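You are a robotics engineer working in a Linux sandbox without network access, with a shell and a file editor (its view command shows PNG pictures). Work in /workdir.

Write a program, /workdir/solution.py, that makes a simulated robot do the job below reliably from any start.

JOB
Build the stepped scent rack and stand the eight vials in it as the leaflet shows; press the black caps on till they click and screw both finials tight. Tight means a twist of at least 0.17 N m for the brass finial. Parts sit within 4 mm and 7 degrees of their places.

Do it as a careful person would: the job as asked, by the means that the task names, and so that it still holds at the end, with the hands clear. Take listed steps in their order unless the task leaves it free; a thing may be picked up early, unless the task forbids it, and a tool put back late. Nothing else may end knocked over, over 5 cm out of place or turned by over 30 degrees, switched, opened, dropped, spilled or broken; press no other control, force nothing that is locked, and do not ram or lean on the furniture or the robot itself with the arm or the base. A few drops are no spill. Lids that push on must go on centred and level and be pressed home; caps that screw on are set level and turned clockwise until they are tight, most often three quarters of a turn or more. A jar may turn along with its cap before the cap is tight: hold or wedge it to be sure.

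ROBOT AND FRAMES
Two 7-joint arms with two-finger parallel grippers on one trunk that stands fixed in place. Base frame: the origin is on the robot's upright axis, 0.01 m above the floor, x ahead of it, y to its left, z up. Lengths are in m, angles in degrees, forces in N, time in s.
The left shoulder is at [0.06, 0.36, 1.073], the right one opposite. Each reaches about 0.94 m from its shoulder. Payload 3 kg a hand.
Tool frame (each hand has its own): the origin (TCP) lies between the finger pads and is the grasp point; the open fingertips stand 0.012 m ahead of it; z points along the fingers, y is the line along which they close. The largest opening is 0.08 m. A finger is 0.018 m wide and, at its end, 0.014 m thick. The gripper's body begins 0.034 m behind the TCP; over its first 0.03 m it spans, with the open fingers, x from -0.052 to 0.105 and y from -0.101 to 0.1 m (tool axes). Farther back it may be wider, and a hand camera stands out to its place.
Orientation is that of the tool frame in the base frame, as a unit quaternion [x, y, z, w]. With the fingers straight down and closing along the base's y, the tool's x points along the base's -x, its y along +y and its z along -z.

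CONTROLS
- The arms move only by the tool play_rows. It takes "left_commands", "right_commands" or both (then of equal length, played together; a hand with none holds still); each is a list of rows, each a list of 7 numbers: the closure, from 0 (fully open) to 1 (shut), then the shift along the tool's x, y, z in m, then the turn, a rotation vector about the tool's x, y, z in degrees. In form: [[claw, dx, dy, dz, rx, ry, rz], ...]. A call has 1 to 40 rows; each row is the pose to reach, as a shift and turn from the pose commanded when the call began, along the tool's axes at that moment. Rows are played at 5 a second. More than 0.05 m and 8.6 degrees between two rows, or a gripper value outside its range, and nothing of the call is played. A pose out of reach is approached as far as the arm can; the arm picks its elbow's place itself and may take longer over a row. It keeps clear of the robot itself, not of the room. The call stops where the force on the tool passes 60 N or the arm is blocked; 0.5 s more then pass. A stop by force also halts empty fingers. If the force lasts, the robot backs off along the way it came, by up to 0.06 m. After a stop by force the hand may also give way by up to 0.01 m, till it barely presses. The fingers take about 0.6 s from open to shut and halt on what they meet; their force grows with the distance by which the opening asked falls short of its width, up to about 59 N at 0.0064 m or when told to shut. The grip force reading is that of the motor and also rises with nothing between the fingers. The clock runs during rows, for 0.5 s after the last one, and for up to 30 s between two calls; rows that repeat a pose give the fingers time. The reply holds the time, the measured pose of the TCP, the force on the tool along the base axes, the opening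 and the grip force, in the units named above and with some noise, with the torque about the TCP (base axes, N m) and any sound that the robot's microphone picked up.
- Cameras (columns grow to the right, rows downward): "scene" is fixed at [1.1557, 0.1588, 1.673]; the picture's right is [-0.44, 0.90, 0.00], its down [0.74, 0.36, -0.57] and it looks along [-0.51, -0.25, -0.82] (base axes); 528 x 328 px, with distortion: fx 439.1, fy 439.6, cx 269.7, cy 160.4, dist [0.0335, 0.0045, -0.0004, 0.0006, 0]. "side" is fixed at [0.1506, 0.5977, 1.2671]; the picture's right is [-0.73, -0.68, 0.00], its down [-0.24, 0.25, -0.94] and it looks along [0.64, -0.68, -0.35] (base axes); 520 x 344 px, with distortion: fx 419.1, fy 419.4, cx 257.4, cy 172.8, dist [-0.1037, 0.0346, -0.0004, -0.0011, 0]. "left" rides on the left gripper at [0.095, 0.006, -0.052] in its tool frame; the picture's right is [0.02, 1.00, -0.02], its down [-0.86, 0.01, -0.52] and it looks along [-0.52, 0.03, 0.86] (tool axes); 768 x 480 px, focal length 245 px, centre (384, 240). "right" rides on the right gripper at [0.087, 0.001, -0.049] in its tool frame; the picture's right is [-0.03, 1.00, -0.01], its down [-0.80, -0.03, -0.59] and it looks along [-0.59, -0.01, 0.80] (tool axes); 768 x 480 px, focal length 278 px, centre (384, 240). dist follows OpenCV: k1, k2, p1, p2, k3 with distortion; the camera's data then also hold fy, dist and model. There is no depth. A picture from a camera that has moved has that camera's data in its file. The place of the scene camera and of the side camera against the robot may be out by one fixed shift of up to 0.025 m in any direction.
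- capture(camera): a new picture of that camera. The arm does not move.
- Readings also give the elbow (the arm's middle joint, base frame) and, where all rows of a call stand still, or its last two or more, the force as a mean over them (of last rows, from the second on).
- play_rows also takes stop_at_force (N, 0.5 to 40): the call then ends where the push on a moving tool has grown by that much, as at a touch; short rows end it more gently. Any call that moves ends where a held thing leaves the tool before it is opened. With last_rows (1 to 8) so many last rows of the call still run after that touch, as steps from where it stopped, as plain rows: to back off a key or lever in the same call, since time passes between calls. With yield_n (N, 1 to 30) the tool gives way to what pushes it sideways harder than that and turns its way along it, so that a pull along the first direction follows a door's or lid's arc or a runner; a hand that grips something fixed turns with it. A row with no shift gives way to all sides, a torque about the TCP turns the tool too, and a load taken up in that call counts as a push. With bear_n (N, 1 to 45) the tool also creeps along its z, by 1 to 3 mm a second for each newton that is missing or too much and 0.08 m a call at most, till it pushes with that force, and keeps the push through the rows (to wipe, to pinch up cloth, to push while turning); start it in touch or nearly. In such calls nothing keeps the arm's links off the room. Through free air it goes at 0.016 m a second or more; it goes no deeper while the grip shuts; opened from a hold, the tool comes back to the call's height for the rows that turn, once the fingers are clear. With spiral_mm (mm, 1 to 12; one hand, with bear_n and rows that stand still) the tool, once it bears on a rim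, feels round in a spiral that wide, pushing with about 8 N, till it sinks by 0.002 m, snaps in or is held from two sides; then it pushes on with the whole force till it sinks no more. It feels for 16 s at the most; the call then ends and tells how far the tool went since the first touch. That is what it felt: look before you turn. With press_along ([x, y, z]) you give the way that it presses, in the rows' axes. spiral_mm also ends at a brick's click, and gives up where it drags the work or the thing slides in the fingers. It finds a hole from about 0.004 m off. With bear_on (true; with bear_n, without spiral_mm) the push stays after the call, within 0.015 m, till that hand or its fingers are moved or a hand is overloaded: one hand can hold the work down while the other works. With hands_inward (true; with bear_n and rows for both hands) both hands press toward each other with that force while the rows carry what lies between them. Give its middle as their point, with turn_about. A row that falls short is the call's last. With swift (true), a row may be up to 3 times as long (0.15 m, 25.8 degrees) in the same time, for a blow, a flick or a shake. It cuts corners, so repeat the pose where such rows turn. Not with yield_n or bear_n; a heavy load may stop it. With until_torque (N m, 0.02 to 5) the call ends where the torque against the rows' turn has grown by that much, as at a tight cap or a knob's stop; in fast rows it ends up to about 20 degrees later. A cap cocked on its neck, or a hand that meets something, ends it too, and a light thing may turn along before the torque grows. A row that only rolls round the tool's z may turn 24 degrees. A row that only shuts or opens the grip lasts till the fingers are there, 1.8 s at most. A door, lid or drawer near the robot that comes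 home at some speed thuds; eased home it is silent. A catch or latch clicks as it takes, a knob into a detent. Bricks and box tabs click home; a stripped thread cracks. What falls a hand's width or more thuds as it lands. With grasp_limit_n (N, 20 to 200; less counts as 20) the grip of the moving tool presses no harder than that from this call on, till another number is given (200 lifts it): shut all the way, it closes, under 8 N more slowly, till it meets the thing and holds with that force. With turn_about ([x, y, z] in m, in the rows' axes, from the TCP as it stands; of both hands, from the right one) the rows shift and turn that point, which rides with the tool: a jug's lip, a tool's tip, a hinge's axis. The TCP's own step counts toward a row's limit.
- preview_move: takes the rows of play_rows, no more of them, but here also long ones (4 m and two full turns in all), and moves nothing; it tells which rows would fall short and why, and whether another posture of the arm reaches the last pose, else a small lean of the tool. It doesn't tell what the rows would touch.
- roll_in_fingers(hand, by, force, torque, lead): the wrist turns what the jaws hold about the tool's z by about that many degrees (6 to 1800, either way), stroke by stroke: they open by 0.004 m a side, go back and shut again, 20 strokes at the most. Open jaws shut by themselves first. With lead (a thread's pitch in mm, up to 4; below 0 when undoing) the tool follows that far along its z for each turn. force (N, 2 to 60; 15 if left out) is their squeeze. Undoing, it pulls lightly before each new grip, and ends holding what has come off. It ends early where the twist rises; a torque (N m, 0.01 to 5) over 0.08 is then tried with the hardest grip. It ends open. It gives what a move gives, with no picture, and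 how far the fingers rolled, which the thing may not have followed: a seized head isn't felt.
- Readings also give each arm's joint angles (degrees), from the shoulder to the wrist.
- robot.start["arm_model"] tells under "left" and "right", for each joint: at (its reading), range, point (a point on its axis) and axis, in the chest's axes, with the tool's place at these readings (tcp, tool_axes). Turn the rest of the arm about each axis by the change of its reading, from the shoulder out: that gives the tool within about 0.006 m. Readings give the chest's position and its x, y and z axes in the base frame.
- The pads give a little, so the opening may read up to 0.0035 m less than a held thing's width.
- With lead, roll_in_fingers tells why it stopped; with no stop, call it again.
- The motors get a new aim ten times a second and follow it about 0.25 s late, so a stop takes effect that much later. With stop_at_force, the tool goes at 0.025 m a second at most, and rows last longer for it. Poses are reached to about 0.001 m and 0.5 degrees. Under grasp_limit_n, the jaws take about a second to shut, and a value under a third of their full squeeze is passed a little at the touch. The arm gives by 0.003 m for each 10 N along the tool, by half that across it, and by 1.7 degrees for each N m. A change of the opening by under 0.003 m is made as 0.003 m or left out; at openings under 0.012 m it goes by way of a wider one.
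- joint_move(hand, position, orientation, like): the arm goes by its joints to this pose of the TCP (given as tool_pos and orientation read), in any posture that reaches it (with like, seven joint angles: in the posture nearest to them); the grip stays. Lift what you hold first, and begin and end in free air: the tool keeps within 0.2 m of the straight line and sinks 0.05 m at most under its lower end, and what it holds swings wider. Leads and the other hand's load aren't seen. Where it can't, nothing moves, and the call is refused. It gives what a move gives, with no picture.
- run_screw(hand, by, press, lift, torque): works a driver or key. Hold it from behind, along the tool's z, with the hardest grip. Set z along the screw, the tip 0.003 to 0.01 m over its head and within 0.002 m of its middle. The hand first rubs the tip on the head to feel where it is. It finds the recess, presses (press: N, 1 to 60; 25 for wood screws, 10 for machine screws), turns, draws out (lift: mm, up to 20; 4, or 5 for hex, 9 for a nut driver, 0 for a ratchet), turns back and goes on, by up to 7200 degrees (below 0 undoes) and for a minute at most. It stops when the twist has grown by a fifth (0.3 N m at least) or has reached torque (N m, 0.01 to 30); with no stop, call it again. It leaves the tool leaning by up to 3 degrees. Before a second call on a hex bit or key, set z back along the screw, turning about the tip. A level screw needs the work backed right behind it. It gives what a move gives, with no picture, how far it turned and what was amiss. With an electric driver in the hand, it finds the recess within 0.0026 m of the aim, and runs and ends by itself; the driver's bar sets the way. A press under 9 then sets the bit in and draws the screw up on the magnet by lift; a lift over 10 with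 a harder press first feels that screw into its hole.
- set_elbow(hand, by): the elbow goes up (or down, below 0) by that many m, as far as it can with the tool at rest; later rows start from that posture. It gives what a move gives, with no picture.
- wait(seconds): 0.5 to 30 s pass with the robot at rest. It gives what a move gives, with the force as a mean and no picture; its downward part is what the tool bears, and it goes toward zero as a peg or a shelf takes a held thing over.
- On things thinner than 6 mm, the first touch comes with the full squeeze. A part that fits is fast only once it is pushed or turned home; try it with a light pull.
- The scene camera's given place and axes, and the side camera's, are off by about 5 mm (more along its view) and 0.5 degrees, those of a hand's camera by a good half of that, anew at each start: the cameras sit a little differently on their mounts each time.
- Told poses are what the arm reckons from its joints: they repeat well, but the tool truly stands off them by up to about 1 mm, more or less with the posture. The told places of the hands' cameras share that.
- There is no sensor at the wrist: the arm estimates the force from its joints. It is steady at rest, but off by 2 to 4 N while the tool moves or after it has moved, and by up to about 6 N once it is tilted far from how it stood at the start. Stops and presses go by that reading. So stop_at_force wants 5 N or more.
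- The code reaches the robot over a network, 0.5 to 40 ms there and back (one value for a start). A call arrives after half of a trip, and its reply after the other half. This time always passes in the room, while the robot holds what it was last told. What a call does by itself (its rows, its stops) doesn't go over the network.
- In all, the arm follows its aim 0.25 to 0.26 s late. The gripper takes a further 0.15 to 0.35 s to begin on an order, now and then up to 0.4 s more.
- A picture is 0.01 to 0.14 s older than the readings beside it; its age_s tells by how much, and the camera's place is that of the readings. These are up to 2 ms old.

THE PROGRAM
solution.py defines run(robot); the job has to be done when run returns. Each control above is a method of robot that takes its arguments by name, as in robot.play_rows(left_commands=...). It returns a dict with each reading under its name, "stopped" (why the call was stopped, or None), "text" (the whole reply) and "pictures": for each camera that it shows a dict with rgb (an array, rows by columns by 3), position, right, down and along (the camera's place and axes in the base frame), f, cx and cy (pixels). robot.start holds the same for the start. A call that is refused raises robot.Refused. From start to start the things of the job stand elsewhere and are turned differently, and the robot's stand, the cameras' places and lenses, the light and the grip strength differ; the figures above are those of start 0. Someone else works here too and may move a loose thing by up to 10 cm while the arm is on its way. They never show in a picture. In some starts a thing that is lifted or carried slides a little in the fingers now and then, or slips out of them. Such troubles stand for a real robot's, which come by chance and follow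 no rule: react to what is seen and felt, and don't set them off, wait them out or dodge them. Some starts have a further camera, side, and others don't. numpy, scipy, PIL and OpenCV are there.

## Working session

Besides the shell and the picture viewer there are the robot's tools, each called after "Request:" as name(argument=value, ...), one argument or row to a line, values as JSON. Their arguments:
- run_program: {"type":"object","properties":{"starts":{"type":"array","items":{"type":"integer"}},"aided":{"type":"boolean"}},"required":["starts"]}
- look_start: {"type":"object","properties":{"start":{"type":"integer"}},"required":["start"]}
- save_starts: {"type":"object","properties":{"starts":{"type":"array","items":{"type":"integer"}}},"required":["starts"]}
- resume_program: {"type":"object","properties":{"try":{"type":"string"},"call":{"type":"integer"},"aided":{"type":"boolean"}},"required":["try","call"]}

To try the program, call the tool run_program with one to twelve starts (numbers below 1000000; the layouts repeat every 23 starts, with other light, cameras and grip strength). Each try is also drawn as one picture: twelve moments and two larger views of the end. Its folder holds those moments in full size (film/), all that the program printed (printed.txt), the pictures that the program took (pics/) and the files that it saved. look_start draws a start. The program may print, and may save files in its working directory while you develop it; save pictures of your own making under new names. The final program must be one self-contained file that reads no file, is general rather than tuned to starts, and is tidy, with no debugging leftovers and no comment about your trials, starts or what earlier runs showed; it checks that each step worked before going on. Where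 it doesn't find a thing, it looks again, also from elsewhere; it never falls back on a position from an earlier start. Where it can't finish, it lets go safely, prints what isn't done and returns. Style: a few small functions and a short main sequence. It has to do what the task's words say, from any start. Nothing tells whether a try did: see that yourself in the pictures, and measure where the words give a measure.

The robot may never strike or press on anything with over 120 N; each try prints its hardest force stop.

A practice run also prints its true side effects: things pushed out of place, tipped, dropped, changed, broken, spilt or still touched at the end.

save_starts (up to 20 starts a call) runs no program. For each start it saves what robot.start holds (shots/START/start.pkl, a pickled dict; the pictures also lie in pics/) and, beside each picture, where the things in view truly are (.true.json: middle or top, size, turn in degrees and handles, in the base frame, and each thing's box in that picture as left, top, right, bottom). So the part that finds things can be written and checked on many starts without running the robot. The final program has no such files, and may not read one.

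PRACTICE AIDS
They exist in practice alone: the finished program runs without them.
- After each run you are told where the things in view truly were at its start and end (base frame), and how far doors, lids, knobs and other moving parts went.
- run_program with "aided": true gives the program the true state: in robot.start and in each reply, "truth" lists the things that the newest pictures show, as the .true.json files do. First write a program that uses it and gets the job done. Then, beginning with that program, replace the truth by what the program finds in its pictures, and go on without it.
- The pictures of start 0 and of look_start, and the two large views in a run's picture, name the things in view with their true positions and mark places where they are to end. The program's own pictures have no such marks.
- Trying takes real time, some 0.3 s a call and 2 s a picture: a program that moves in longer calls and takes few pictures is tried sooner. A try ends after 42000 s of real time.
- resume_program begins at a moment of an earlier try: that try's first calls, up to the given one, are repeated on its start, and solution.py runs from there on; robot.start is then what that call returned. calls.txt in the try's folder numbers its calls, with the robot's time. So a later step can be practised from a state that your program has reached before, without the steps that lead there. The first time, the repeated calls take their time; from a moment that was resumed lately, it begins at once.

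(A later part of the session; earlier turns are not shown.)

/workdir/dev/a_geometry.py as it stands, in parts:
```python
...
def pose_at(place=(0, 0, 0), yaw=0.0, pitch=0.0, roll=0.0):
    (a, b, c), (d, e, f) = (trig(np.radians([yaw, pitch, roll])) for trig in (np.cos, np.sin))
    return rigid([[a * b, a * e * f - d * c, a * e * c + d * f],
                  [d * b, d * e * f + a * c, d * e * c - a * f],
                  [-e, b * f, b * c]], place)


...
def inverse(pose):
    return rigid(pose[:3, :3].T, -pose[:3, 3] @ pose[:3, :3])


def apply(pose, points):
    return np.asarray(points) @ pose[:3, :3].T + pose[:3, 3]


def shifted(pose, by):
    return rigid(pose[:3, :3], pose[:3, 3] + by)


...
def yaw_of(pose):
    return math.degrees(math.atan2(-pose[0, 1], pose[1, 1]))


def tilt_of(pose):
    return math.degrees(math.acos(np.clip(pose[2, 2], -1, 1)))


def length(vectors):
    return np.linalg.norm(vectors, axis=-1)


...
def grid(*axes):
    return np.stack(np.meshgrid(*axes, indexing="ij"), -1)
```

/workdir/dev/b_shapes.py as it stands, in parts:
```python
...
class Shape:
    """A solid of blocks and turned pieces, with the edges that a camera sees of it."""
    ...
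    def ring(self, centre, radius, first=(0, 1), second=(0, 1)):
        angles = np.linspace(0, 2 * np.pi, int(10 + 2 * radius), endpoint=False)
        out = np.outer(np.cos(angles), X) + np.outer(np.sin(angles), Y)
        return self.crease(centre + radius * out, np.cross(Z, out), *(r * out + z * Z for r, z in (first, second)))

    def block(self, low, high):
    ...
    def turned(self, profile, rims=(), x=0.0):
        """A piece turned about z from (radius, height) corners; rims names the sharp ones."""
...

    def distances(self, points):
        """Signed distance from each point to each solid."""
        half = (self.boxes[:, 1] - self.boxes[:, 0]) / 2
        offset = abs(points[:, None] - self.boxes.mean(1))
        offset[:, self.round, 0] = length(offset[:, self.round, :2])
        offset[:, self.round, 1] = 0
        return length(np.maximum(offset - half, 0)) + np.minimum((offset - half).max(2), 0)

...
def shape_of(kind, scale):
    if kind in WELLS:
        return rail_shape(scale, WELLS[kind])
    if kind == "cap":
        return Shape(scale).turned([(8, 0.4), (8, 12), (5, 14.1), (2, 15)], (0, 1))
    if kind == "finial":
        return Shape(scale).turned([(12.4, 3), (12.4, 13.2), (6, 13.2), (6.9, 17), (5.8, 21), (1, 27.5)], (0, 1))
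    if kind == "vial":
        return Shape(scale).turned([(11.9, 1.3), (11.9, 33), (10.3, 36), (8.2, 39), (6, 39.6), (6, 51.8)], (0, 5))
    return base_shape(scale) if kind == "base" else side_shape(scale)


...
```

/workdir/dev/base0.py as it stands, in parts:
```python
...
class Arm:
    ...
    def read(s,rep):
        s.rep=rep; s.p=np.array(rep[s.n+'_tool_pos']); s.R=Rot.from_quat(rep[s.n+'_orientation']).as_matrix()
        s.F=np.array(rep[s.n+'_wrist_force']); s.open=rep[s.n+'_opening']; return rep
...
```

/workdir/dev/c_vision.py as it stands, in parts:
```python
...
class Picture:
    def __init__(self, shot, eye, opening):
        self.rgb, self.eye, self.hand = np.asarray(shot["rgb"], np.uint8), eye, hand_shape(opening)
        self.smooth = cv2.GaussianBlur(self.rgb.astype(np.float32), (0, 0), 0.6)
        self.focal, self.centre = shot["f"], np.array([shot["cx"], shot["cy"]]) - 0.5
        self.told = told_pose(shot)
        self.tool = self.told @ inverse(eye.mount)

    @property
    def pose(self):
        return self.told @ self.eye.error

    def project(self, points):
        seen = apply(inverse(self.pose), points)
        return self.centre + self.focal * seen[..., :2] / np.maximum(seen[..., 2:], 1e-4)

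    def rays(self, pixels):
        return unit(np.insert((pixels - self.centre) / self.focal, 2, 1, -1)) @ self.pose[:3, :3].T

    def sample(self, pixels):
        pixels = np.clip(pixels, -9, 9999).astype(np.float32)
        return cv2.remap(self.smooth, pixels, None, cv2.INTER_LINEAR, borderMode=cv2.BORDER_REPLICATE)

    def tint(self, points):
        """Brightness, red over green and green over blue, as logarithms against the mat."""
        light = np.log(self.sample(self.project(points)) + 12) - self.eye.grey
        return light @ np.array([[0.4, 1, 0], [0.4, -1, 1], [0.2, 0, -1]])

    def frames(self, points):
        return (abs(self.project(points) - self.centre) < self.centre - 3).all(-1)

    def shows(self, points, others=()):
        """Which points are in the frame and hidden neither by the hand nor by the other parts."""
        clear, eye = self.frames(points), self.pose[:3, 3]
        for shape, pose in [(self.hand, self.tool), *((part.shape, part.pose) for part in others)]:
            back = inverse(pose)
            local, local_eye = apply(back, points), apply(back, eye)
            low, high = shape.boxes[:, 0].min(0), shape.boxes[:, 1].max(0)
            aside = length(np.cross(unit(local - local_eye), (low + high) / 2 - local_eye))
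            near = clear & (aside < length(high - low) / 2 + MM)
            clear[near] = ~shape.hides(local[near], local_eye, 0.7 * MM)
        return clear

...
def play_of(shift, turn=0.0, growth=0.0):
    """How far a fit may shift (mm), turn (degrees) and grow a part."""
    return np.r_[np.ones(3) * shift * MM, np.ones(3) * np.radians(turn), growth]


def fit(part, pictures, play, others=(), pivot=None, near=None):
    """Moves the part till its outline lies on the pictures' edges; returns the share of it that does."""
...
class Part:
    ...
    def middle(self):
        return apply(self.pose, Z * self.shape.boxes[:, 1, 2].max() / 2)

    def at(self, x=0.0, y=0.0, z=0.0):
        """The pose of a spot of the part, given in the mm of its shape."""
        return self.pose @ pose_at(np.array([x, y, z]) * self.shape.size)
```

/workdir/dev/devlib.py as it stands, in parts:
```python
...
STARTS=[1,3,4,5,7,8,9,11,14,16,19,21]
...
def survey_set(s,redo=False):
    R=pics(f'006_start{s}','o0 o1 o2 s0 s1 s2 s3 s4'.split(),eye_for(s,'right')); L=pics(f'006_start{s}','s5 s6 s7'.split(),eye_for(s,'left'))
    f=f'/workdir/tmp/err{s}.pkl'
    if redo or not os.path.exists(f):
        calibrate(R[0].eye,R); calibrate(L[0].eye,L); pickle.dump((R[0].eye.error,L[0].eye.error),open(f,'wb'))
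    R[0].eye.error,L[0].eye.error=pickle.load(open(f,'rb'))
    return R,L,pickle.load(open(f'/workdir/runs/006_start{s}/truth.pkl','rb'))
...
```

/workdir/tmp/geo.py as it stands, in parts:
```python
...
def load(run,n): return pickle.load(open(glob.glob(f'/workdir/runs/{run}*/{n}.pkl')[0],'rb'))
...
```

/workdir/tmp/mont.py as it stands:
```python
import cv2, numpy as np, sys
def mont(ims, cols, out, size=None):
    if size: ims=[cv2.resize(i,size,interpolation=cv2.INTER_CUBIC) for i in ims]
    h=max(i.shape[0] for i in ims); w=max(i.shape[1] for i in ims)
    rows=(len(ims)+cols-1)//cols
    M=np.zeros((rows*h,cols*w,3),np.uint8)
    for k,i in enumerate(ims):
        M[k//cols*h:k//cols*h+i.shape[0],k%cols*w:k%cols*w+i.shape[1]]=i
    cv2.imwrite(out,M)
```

```bash
cd /workdir && python - <<'E'
import re
p='dev/b_shapes.py'; s=open(p).read()
s=s.replace('''    if kind == "finial":
        return Shape(scale).turned([(12.4, 3), (12.4, 13.2), (6, 13.2), (6.9, 17), (5.8, 21), (1, 27.5)], (0, 1))
''','''    if kind == "finial":
        profile = [(7, 0), (7, 3), (12.4, 3), (12.4, 13.2), (6, 13.2), (6.9, 17), (5.8, 21), (1, 27.5)]
        return Shape(scale).turned(profile, (0, 2, 3)).ring((0, 0, 0), 2.9, (0, -1), (0, -1))
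    if kind == "mat":
        return Shape(scale, 8.0).block((-110, -360, 0), (110, 360, 1.2))
''')
s=s.replace('''    def distances(self, points):''','''    @property
    def bounds(self):
        return np.array([self.boxes[:, 0].min(0), self.boxes[:, 1].max(0)])

    def distances(self, points):''')
open(p,'w').write(s)
p='dev/c_vision.py'; s=open(p).read()
s=s.replace("low, high = shape.boxes[:, 0].min(0), shape.boxes[:, 1].max(0)","low, high = shape.bounds")
s=s.replace("return apply(self.pose, Z * self.shape.boxes[:, 1, 2].max() / 2)","return apply(self.pose, self.shape.bounds.mean(0))")
s=s.replace('''        return self.pose @ pose_at(np.array([x, y, z]) * self.shape.size)
''','''        return self.pose @ pose_at(np.array([x, y, z]) * self.shape.size)

    def gaps(self, points):
        """Signed distance from the part to each point."""
        return self.shape.distances(apply(inverse(self.pose), points.reshape(-1, 3))).min(1).reshape(points.shape[:-1])
''')
open(p,'w').write(s)
E
cat > dev/d_search.py <<'E'
# ---------------------------------------------------------------- finding things

VIAL_TINTS = {"red": (-0.47, 1.25, 0.03), "orange": (-0.07, 0.67, 0.79), "yellow": (0.24, 0.12, 1.44),
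              "green": (-0.37, -0.73, 0.85), "teal": (-0.2, -1.01, 0.1), "blue": (-0.47, -0.25, -0.82),
              "purple": (-0.44, 0.64, -0.76), "pink": (0.35, 0.44, -0.15)}
TINTS = {**VIAL_TINTS, "walnut": (-0.22, 0.4, 0.37), "oak": (-0.14, 0.28, 0.54), "maple": (0.48, 0.08, 0.41),
         "black": (-0.7, 0.04, 0.09), "brass": (0.0, 0.25, 0.95), "grey": (0, 0, 0)}
ROUND = ("cap", "finial", "vial")


def resemblance(tints, colour):
    wanted = np.array(TINTS[colour])
    spread = np.r_[0.3, 0.08, 0.11] + 0.2 * length(wanted[1:])
    return np.exp(-0.5 * (((tints - wanted) / spread) ** 2).sum(-1))


def likeness(pictures, points, colour):
    """How much a grid of points looks like the colour from all sides (0 to 1)."""
    seen = np.array([picture.frames(points) for picture in pictures])
    return (seen * [resemblance(picture.tint(points), colour) for picture in pictures]).sum(0) / (seen.sum(0) + 0.5)


def rest_poses(part):
    """For each face that the part may rest on, its poses at all headings."""
    low, high = part.shape.bounds
    if part.kind in ROUND:
        lying = pose_at(Z * high[0], 0, 90) @ pose_at(-(low + high) / 2)
        return [[np.eye(4)], [pose_at(yaw=yaw) @ lying for yaw in range(0, 360, 20)]]
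    return [[pose_at(yaw=yaw) for yaw in range(-90, 270 if part.kind == "side" else 90, 6)]]


def candidates(part, pictures, ground, others):
    """The poses on a grid of ground points at which the part's colour fills its shape and ends with it."""
    cell, size = length(ground[1, 0, :2] - ground[0, 0, :2]), length(np.ptp(part.shape.bounds, axis=0))
    across = np.arange(-round(size / 2 / cell) - 3, round(size / 2 / cell) + 4) * cell
    for poses in rest_poses(part):
        part.pose = poses[0]
        scores = np.zeros((len(poses), *ground.shape[:2]))
        for height in part.middle[2] * np.array([0.6, 1.3]):
            layer = ground + Z * height
            like = likeness(pictures, layer, part.colour)
            for other in others:
                like[other.gaps(layer) < cell] = 0
            for score, part.pose in zip(scores, poses):
                gap = part.gaps(grid(across, across, [height])[:, :, 0]) / cell
                inside, around = gap < 0, abs(gap - 2) < 1
                score += cv2.filter2D(like, -1, inside / inside.sum() - 0.7 * around / around.sum()) / 2
        best = scores.max(0)
        for _ in range(3):
            i, j = np.unravel_index(best.argmax(), best.shape)
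            yield best[i, j], shifted(poses[scores[:, i, j].argmax()], ground[i, j])
            best[length(ground - ground[i, j]) < 20 * MM] = 0


E
cat > dev/t8.py <<'E'
exec(open('/workdir/dev/devlib.py').read())
def white(P):
    P[0].eye.grey=np.log(np.percentile([p.rgb[::8,::8] for p in P[:3]],97,axis=(0,1,2))+12)-(0.78,0.83,0.84)
for s in STARTS:
    R,L,T=survey_set(s); white(R); white(L)
    B,sc=pickle.load(open(f'/workdir/tmp/base{s}.pkl','rb'))
    t=time.time()
    base=Part('base','walnut',np.eye(4),0.96)
    C=[]
    for z in np.arange(0.77,0.89,0.02):
        C+=list(candidates(base,R[:3],grid(np.arange(.4,1.05,.008),np.arange(-.7,.4,.008),[z])[:,:,0],[]))
    C.sort(key=lambda c:-c[0])
    print(s,B[:3,3],round(yaw_of(B),1),round(sc,3),round(time.time()-t,1))
    for sco,P in C[:4]:
        b=Part('base','walnut',P,0.96)
        for k in range(2): sup=fit(b,R[:3],play_of((6,6,8),(0,0,3),0.03))
        print('    ',round(sco,2),P[:3,3],round(yaw_of(P)),round(sup,2),b.pose[:3,3],round(yaw_of(b.pose),1),round(b.shape.scale,3))
E
python dev/t8.py
```

```text
1 [ 0.7489 -0.2617  0.8214] -5.2 0.985 0.6
     0.62 [ 0.744 -0.26   0.83 ] -6 0.89 [ 0.7489 -0.2618  0.8215] -5.2 0.984
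     0.57 [ 0.76 -0.26  0.81] -6 0.89 [ 0.7489 -0.2618  0.8215] -5.2 0.984
     0.57 [ 0.736 -0.26   0.85 ] -6 0.61 [ 0.7387 -0.269   0.8492] -5.1 0.915
     0.53 [ 0.768 -0.268  0.79 ] -6 0.89 [ 0.7489 -0.2618  0.8215] -5.2 0.984
3 [ 0.7523 -0.1001  0.8357] 0.8 0.99 0.7
     0.55 [ 0.744 -0.1    0.85 ] 0 0.9 [ 0.7523 -0.1003  0.8351] 0.7 0.991
     0.54 [ 0.76 -0.1   0.83] 0 0.9 [ 0.7523 -0.1003  0.8351] 0.7 0.991
     0.48 [ 0.736 -0.108  0.87 ] 0 0.9 [ 0.7523 -0.1003  0.8353] 0.7 0.991
     0.47 [ 0.76  -0.124  0.83 ] 0 0.63 [ 0.7526 -0.113   0.8348] 0.8 0.992
4 [ 0.7911 -0.1711  0.8341] 6.1 0.957 0.6
     0.62 [ 0.8   -0.172  0.83 ] 6 0.88 [ 0.7911 -0.1716  0.8342] 6.1 0.956
     0.59 [ 0.784 -0.172  0.85 ] 6 0.88 [ 0.7911 -0.1716  0.8342] 6.1 0.956
     0.57 [ 0.808 -0.172  0.81 ] 6 0.88 [ 0.7911 -0.1716  0.8342] 6.1 0.956
     0.53 [ 0.8   -0.196  0.83 ] 6 0.88 [ 0.7911 -0.1716  0.8342] 6.1 0.956
5 [ 0.8555 -0.0079  0.8357] 7.0 0.929 0.6
     0.47 [ 0.864 -0.004  0.83 ] 6 0.87 [ 0.8555 -0.0081  0.8357] 7.0 0.928
     0.45 [ 0.848 -0.012  0.85 ] 6 0.87 [ 0.8555 -0.0081  0.8357] 7.0 0.928
     0.43 [0.88  0.004 0.81 ] 6 0.6 [ 0.8745 -0.0004  0.81  ] 7.1 0.93
     0.4 [0.88  0.028 0.81 ] 6 0.57 [0.8788 0.0194 0.8071] 6.9 0.998
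7 [ 0.7689 -0.1246  0.823 ] 2.3 0.958 0.6
     0.46 [ 0.768 -0.124  0.83 ] 0 0.87 [ 0.769  -0.1245  0.8227] 2.3 0.958
     0.45 [ 0.776 -0.124  0.81 ] 0 0.87 [ 0.769  -0.1245  0.8227] 2.3 0.958
     0.41 [ 0.752 -0.124  0.85 ] 6 0.86 [ 0.7689 -0.1245  0.8227] 2.3 0.958
     0.41 [ 0.792 -0.116  0.79 ] 6 0.63 [ 0.7746 -0.1244  0.8233] 2.4 0.957
8 [ 0.8126 -0.3314  0.8189] -3.4 0.924 0.6
     0.58 [ 0.824 -0.34   0.81 ] -6 0.77 [ 0.8139 -0.3313  0.8181] -3.4 0.925
     0.56 [ 0.808 -0.332  0.83 ] -6 0.77 [ 0.8139 -0.3313  0.8181] -3.4 0.925
     0.53 [ 0.832 -0.34   0.79 ] -6 0.55 [ 0.8319 -0.3407  0.7912] -3.2 0.983
     0.5 [ 0.832 -0.364  0.79 ] -6 0.56 [ 0.8234 -0.3423  0.8038] -3.3 0.959
9 [ 0.7242 -0.2802  0.8339] 0.5 0.957 0.6
     0.58 [ 0.728 -0.284  0.83 ] 0 0.82 [ 0.7246 -0.2803  0.8331] 0.5 0.958
     0.56 [ 0.72  -0.276  0.85 ] 0 0.82 [ 0.7246 -0.2803  0.8331] 0.5 0.958
     0.52 [ 0.736 -0.276  0.81 ] 0 0.82 [ 0.7246 -0.2803  0.8331] 0.5 0.958
     0.49 [ 0.736 -0.3    0.81 ] 0 0.52 [ 0.7395 -0.2866  0.8027] 0.5 1.031
11 [ 0.7991 -0.2012  0.8268] 2.7 0.994 0.5
     0.57 [ 0.8   -0.204  0.83 ] 0 0.87 [ 0.7989 -0.2017  0.8274] 2.7 0.992
     0.53 [ 0.784 -0.204  0.85 ] 6 0.87 [ 0.7989 -0.2017  0.8274] 2.7 0.992
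     0.49 [ 0.816 -0.212  0.81 ] 0 0.6 [ 0.8148 -0.2086  0.7983] 2.6 0.999
     0.48 [ 0.8  -0.18  0.83] 6 0.87 [ 0.7989 -0.2017  0.8274] 2.7 0.992
14 [ 0.6961 -0.2807  0.8203] -0.4 0.957 0.6
     0.51 [ 0.704 -0.284  0.81 ] 0 0.78 [ 0.6961 -0.2806  0.8211] -0.4 0.954
     0.51 [ 0.696 -0.276  0.83 ] 0 0.78 [ 0.6961 -0.2806  0.8211] -0.4 0.954
     0.46 [ 0.712 -0.284  0.79 ] 0 0.78 [ 0.6961 -0.2806  0.8211] -0.4 0.954
     0.44 [ 0.688 -0.284  0.85 ] 0 0.54 [ 0.6847 -0.2864  0.848 ] -0.4 0.888
16 [ 0.8262 -0.0323  0.8232] 4.9 0.978 0.7
     0.31 [ 0.816 -0.012  0.85 ] 0 0.46 [ 0.8259 -0.0182  0.8352] 5.4 0.947
     0.31 [0.832 0.004 0.83 ] 6 0.54 [ 0.8351 -0.0061  0.8218] 5.1 0.983
     0.31 [0.832 0.028 0.83 ] 6 0.37 [0.8346 0.0232 0.819 ] 5.0 0.99
     0.31 [ 0.832 -0.036  0.83 ] 6 0.78 [ 0.8365 -0.0316  0.8228] 5.1 0.977
19 [ 0.7843 -0.3521  0.8363] -5.7 0.93 0.6
     0.59 [ 0.792 -0.356  0.83 ] -6 0.84 [ 0.7845 -0.3524  0.836 ] -5.7 0.931
     0.55 [ 0.784 -0.348  0.85 ] -6 0.84 [ 0.7845 -0.3524  0.836 ] -5.7 0.931
     0.53 [ 0.8   -0.372  0.81 ] -6 0.61 [ 0.7949 -0.3637  0.8066] -5.7 1.0
     0.5 [ 0.808 -0.348  0.81 ] -6 0.84 [ 0.7845 -0.3524  0.836 ] -5.7 0.931
21 [ 0.7861 -0.1121  0.8361] 5.4 0.959 0.5
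     0.54 [ 0.792 -0.108  0.83 ] 6 0.89 [ 0.7864 -0.1119  0.8359] 5.4 0.958
     0.53 [ 0.784 -0.116  0.85 ] 6 0.89 [ 0.7864 -0.1119  0.8359] 5.4 0.958
     0.5 [ 0.808 -0.108  0.81 ] 6 0.58 [ 0.7985 -0.1053  0.8049] 5.4 1.033
     0.47 [ 0.768 -0.116  0.87 ] 6 0.57 [ 0.7763 -0.1178  0.8617] 5.3 0.894
```

```bash
cd /workdir && cat >> dev/d_search.py <<'E'
def settle(part, pictures, others, shift=4.0):
    """Fits a loose part, which is free to turn only in the ways that its resting face allows."""
    if part.kind in ROUND:
        turn = (0, 8, 10) if tilt_of(part.pose) > 45 else 0
    else:
        turn = (2, 10, 3) if part.kind in WELLS else (1.5, 0.5, 3) if part.kind == "side" else (0, 0, 3)
    rise = 1.5 if part.kind in (*ROUND, "side") else shift
    play = play_of((shift, shift, rise), turn, 0.03 * (part.kind == "base"))
    return [fit(part, pictures, play, others) for _ in range(2)][-1]


def search(part, pictures, grounds, others=()):
    """Moves the part to where the pictures show it best; returns how well they do (0 to 1)."""
    others = [other for other in others if other is not part]
    trial, fits = Part(part.kind, part.colour, part.pose, part.shape.scale), []
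    found = sorted((c for ground in grounds for c in candidates(trial, pictures, ground, others)), key=lambda c: -c[0])
    for score, trial.pose in found[:8]:
        if score > 0.5 * found[0][0] > 0.02:
            trial.shape = part.shape
            fits.append((settle(trial, pictures, others), score, trial.pose, trial.shape))
    part.fits = fits
    if not fits:
        return 0.0
    support, _, part.pose, part.shape = max(fits, key=lambda f: f[0] + 0.5 * f[1])
    return support
E
cat > dev/t9.py <<'E'
exec(open('/workdir/dev/devlib.py').read())
def white(P):
    P[0].eye.grey=np.log(np.percentile([p.rgb[::8,::8] for p in P[:3]],97,axis=(0,1,2))+12)-(0.78,0.83,0.84)
for s in map(int,sys.argv[1:]):
    R,L,T=survey_set(s); white(R); white(L); P=R[3:]+L
    t=time.time()
    base=Part('base','walnut',np.eye(4),0.96)
    search(base,R[:3],[grid(np.arange(.4,1.05,.008),np.arange(-.7,.4,.008),[z])[:,:,0] for z in np.arange(0.77,0.89,0.02)])
    sb=settle(base,R+L,[]); sc=base.shape.scale
    mat=Part('mat','grey',base.at(-38),sc); sm=settle(mat,R+L,[base])
    print(s,'base',round(sb,2),round(sc,3),'mat',round(sm,2),(inverse(base.pose)@mat.pose)[:3,3]*1000/sc,round(yaw_of(inverse(base.pose)@mat.pose),2))
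    g=apply(mat.pose,grid(np.arange(-.19,.17,.003),np.arange(-.44,.44,.003),[0])[:,:,0])
    g[...,2]-=0.008*(mat.gaps(g)>0.007)
    parts=[base]
    for kind,col in [('side','oak')]*2+[('three well rail','maple')]*2+[('two well rail','maple')]+[('vial',c) for c in VIAL_TINTS]+[('cap','black')]*4+[('finial','brass')]*2:
        p=Part(kind,col,np.eye(4),sc); t=time.time(); sup=search(p,P,[g],parts); parts.append(p)
        c=[np.array(k['centre']) for k in T if kind in k['name'] and (kind!='vial' or col in k['name'])]
        e=min((p.middle-k for k in c),key=length)*1000 if c else np.zeros(3)
        print('  %-22s %.2f tilt %2.0f'%(p.name,sup,tilt_of(p.pose)),e.round(1),' '.join('%.2f/%.2f'%f[:2] for f in p.fits),'%.1fs'%(time.time()-t))
    pickle.dump([(p.kind,p.colour,p.pose,p.shape.scale) for p in parts+[mat]],open(f'/workdir/tmp/parts{s}.pkl','wb'))
E
python dev/t9.py 3 9
```

```text
3 base 0.77 0.99 mat 0.54 [-38.8795  -1.5567   1.4588] -0.06
  oak side               0.17 tilt  0 [  43.4 -101.1    2.3] 0.17/0.36 0.16/0.36 0.14/0.35 1.0s
  oak side               0.22 tilt  2 [ 47.4 -74.6   4.4] 0.22/0.42 0.20/0.41 0.15/0.39 1.0s
  maple three well rail  0.79 tilt  1 [ 0.3 -0.1  0.3] 0.79/0.51 0.47/0.46 0.47/0.45 0.7s
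  maple three well rail  0.83 tilt 17 [-0.   0.5  0.2] 0.49/0.45 0.83/0.43 0.51/0.42 0.7s
  maple two well rail    0.80 tilt  0 [0.4 0.2 0.3] 0.80/0.45 0.81/0.42 0.47/0.39 0.8s
  red vial               0.69 tilt  0 [ 1.1  0.6 -0.3] 0.69/0.31 0.31/0.27 0.32/0.26 0.31/0.24 0.33/0.24 0.24/0.18 1.0s
  orange vial            0.65 tilt  0 [ 0.7 -0.4 -0.1] 0.65/0.27 0.34/0.24 0.32/0.20 0.30/0.19 0.34/0.16 0.22/0.15 1.1s
  yellow vial            0.78 tilt  0 [ 0.7 -0.4  0. ] 0.78/0.39 0.32/0.36 0.35/0.25 1.0s
  green vial             0.68 tilt  0 [ 0.2  0.  -0.2] 0.68/0.34 0.36/0.26 0.40/0.21 1.0s
  teal vial              0.48 tilt  0 [ 0.5  0.  -0.2] 0.48/0.20 0.30/0.14 0.25/0.11 0.35/0.10 1.2s
  blue vial              0.74 tilt  0 [1.  0.4 0. ] 0.74/0.30 0.45/0.27 0.37/0.21 1.2s
  purple vial            0.73 tilt  0 [ 0.6 -0.2 -0.6] 0.73/0.30 0.38/0.25 0.31/0.20 1.4s
  pink vial              0.75 tilt  0 [ 0.7  0.3 -0.1] 0.75/0.35 0.39/0.30 0.32/0.24 0.32/0.17 1.8s
  black cap              0.76 tilt  0 [34.5 12.   7.8] 0.39/0.32 0.55/0.31 0.66/0.31 0.25/0.31 0.76/0.31 0.25/0.30 2.1s
  black cap              0.66 tilt 92 [ 1.   0.9 -2.2] 0.39/0.32 0.66/0.31 0.36/0.31 0.25/0.31 0.25/0.30 0.25/0.30 1.7s
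  black cap              0.39 tilt 123 [ 160.  -182.3    8.4] 0.39/0.32 0.36/0.31 0.25/0.31 0.22/0.31 0.25/0.30 0.25/0.30 2.2s
  black cap              0.36 tilt 105 [ 156.7 -203.6    7.7] 0.00/0.35 0.22/0.34 0.36/0.34 0.31/0.33 0.36/0.31 0.25/0.30 2.4s
  brass finial           0.74 tilt  0 [0. 0. 0.] 0.74/0.44 0.48/0.43 0.44/0.43 0.42/0.42 0.27/0.29 0.36/0.24 2.2s
  brass finial           0.48 tilt  0 [0. 0. 0.] 0.48/0.43 0.42/0.42 0.27/0.29 0.36/0.24 0.27/0.23 0.28/0.22 2.1s
9 base 0.79 0.957 mat 0.5 [-38.7671   2.766    2.0283] 0.04
  oak side               0.66 tilt  0 [-0.   0.1 -0.3] 0.66/0.37 0.63/0.36 0.33/0.34 1.1s
  oak side               0.82 tilt  0 [-0.   0.1 -0.1] 0.73/0.36 0.13/0.33 0.82/0.32 1.1s
  maple three well rail  0.78 tilt 17 [ 0.5  0.2 -0.2] 0.78/0.42 0.17/0.38 0.78/0.38 0.7s
  maple three well rail  0.79 tilt  1 [ 0.4  0.  -0.1] 0.17/0.38 0.79/0.37 0.18/0.36 1.0s
  maple two well rail    0.23 tilt 15 [-204.6  225.1  -15. ] 0.23/0.38 0.14/0.36 0.24/0.36 0.8s
  red vial               0.51 tilt 89 [-16.2  -0.4   0. ] 0.34/0.25 0.51/0.24 0.36/0.23 0.21/0.22 0.35/0.19 0.17/0.18 1.2s
  orange vial            0.34 tilt 93 [ 75.6 -72.4 -16.9] 0.23/0.21 0.25/0.20 0.34/0.19 0.25/0.17 0.18/0.17 0.19/0.16 1.4s
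  yellow vial            0.76 tilt  0 [-0.2  0.4  1.1] 0.76/0.43 0.32/0.39 0.37/0.27 1.1s
  green vial             0.70 tilt  0 [-0.   0.1  0.7] 0.70/0.31 0.28/0.31 0.37/0.22 1.2s
  teal vial              0.70 tilt  0 [0.1 0.3 0.9] 0.70/0.28 0.29/0.25 0.31/0.17 1.2s
  blue vial              0.72 tilt  0 [0.3 0.5 0.6] 0.72/0.27 0.35/0.23 0.33/0.17 1.3s
  purple vial            0.69 tilt  0 [0.6 0.7 1.2] 0.69/0.31 0.31/0.28 0.35/0.19 1.3s
  pink vial              0.74 tilt  0 [-0.3 -0.3  0.9] 0.36/0.27 0.74/0.26 0.42/0.21 1.6s
  black cap              0.78 tilt  0 [-0.3  0.4 -0.1] 0.59/0.36 0.76/0.34 0.61/0.33 0.67/0.32 0.78/0.32 0.78/0.32 2.2s
  black cap              0.78 tilt  0 [  9.  -70.8  -0.3] 0.59/0.36 0.76/0.34 0.61/0.33 0.78/0.32 0.37/0.30 0.38/0.29 2.2s
  black cap              0.76 tilt  0 [ 0.4 -0.2 -0.3] 0.59/0.36 0.76/0.34 0.37/0.30 0.45/0.30 0.38/0.29 0.28/0.29 2.0s
  black cap              0.61 tilt 97 [-1.4  0.3 -1.7] 0.37/0.30 0.45/0.30 0.61/0.30 0.38/0.29 0.28/0.29 0.21/0.28 2.0s
  brass finial           0.76 tilt  0 [0. 0. 0.] 0.76/0.41 0.50/0.38 0.49/0.37 0.51/0.34 0.31/0.30 0.25/0.29 2.2s
  brass finial           0.50 tilt 84 [0. 0. 0.] 0.50/0.38 0.51/0.34 0.31/0.30 0.25/0.29 0.28/0.27 0.14/0.27 2.1s
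```

```bash
cd /workdir && cat >> dev/devlib.py <<'E'
def white(P):
    P[0].eye.grey=np.log(np.percentile([p.rgb[::8,::8] for p in P[:3]],97,axis=(0,1,2))+12)-(0.78,0.83,0.84)
def truth_parts(T,sc):
    out=[]
    for k in T:
        n=k['name']; kind='side' if 'side' in n else 'vial' if 'vial' in n else 'cap' if 'cap' in n else n
        col={'side':'oak','cap':'black','vial':n.split()[0]}.get(kind,'maple')
        p=Part(kind,col,pose_at(yaw=k['yaw']+90),sc); p.pose=shifted(p.pose,k['centre']-p.middle); p.tilt=k['tilt']; out.append(p)
    return out
def load_parts(s): return [Part(*a) for a in pickle.load(open(f'/workdir/tmp/parts{s}.pkl','rb'))]
E
cat > dev/t10.py <<'E'
exec(open('/workdir/dev/devlib.py').read())
import collections
D=collections.defaultdict(list)
for s in STARTS:
    R,L,T=survey_set(s); white(R); white(L); P=R[3:]+L
    base=Part('base','walnut',np.eye(4),0.96)
    search(base,R[:3],[grid(np.arange(.4,1.05,.008),np.arange(-.7,.4,.008),[z])[:,:,0] for z in np.arange(0.77,0.89,0.02)])
    sb=settle(base,R+L,[]); sc=base.shape.scale
    pickle.dump((base.pose,sc),open(f'/workdir/tmp/base{s}.pkl','wb'))
    pts=apply(base.pose,grid(np.linspace(-140,-80,8),np.linspace(-170,340,40),[0])[:,:,0]*sc*MM)
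    for Q in (R,L):
        Q[0].eye.grey=np.log(12+np.median(np.concatenate([p.sample(p.project(pts))[p.frames(pts)] for p in Q]),0))
    parts=truth_parts(T,sc)+[base]
    mat=Part('mat','grey',base.at(-38),sc)
    g=apply(mat.pose,grid(np.arange(-.19,.0,.003),np.arange(-.44,.44,.003),[0])[:,:,0]); g[...,2]-=0.008*(mat.gaps(g)>0.007)
    f=Part('finial','brass',np.eye(4),sc)
    if search(f,P,[g],parts)>0.62: parts.append(f)
    tb=apply(base.pose,np.concatenate([grid(np.linspace(-.175,-.165,3),np.linspace(-.4,.4,60),[-.008]).reshape(-1,3),grid(np.linspace(-.17,.1,30),[-.42,-.39,.39,.42],[-.008]).reshape(-1,3)]))
    for p in P:
        D['table'].append(p.tint(tb[None])[0][p.shows(tb,parts)])
        q=pts.reshape(-1,3); D['mat'].append(p.tint(q[None])[0][p.shows(q,parts)])
        for a in parts:
            if getattr(a,'tilt',0)>5: continue
            q=np.random.uniform(*a.shape.bounds,(600,3)); q=apply(a.pose,q[a.shape.distances(q).min(1)<-0.001])
            ok=p.shows(q,[o for o in parts if o is not a])
            D[a.colour].append(p.tint(q[None])[0][ok])
pickle.dump(dict(D),open('/workdir/tmp/tints.pkl','wb'))
for k,v in D.items():
    v=np.concatenate(v); print('%-8s'%k,len(v),np.median(v,0).round(2),np.percentile(v,10,0).round(2),np.percentile(v,90,0).round(2))
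E
python dev/t10.py
```

```text
table    15445 [0.43 0.22 0.35] [0.23 0.1  0.2 ] [0.6  0.31 0.49]
mat      19514 [ 0.01 -0.01 -0.01] [-0.28 -0.02 -0.03] [0.13 0.01 0.02]
oak      25204 [-0.17  0.29  0.53] [-0.69  0.16  0.38] [0.31 0.38 0.75]
maple    76361 [0.48 0.09 0.41] [-0.49  0.02  0.29] [0.65 0.26 0.58]
red      13514 [-0.48  1.24  0.08] [-1.03  0.39 -0.27] [0.14 1.7  0.62]
green    13653 [-0.37 -0.7   0.85] [-1.   -1.01  0.52] [0.14 0.05 1.17]
orange   12541 [-0.16  0.7   0.83] [-0.72  0.35  0.42] [0.32 0.92 1.3 ]
pink     13619 [ 0.29  0.46 -0.15] [-0.33  0.22 -0.25] [0.65 0.68 0.28]
yellow   14154 [0.17 0.14 1.36] [-0.38 -0.    0.78] [0.53 0.31 1.82]
teal     14281 [-0.23 -0.96  0.1 ] [-0.87 -1.44 -0.01] [ 0.22 -0.09  0.39]
purple   13792 [-0.43  0.62 -0.75] [-1.09  0.26 -1.08] [0.11 0.82 0.14]
blue     14050 [-0.45 -0.24 -0.83] [-1.06 -0.55 -1.04] [0.13 0.18 0.22]
black    48985 [-0.43  0.02  0.08] [-1.31 -0.03 -0.  ] [0.14 0.22 0.23]
walnut   45864 [-0.2   0.39  0.32] [-0.58  0.27  0.16] [0.01 0.52 0.54]
brass    6874 [-0.05  0.28  0.84] [-0.58  0.03  0.48] [0.54 0.47 1.24]
```

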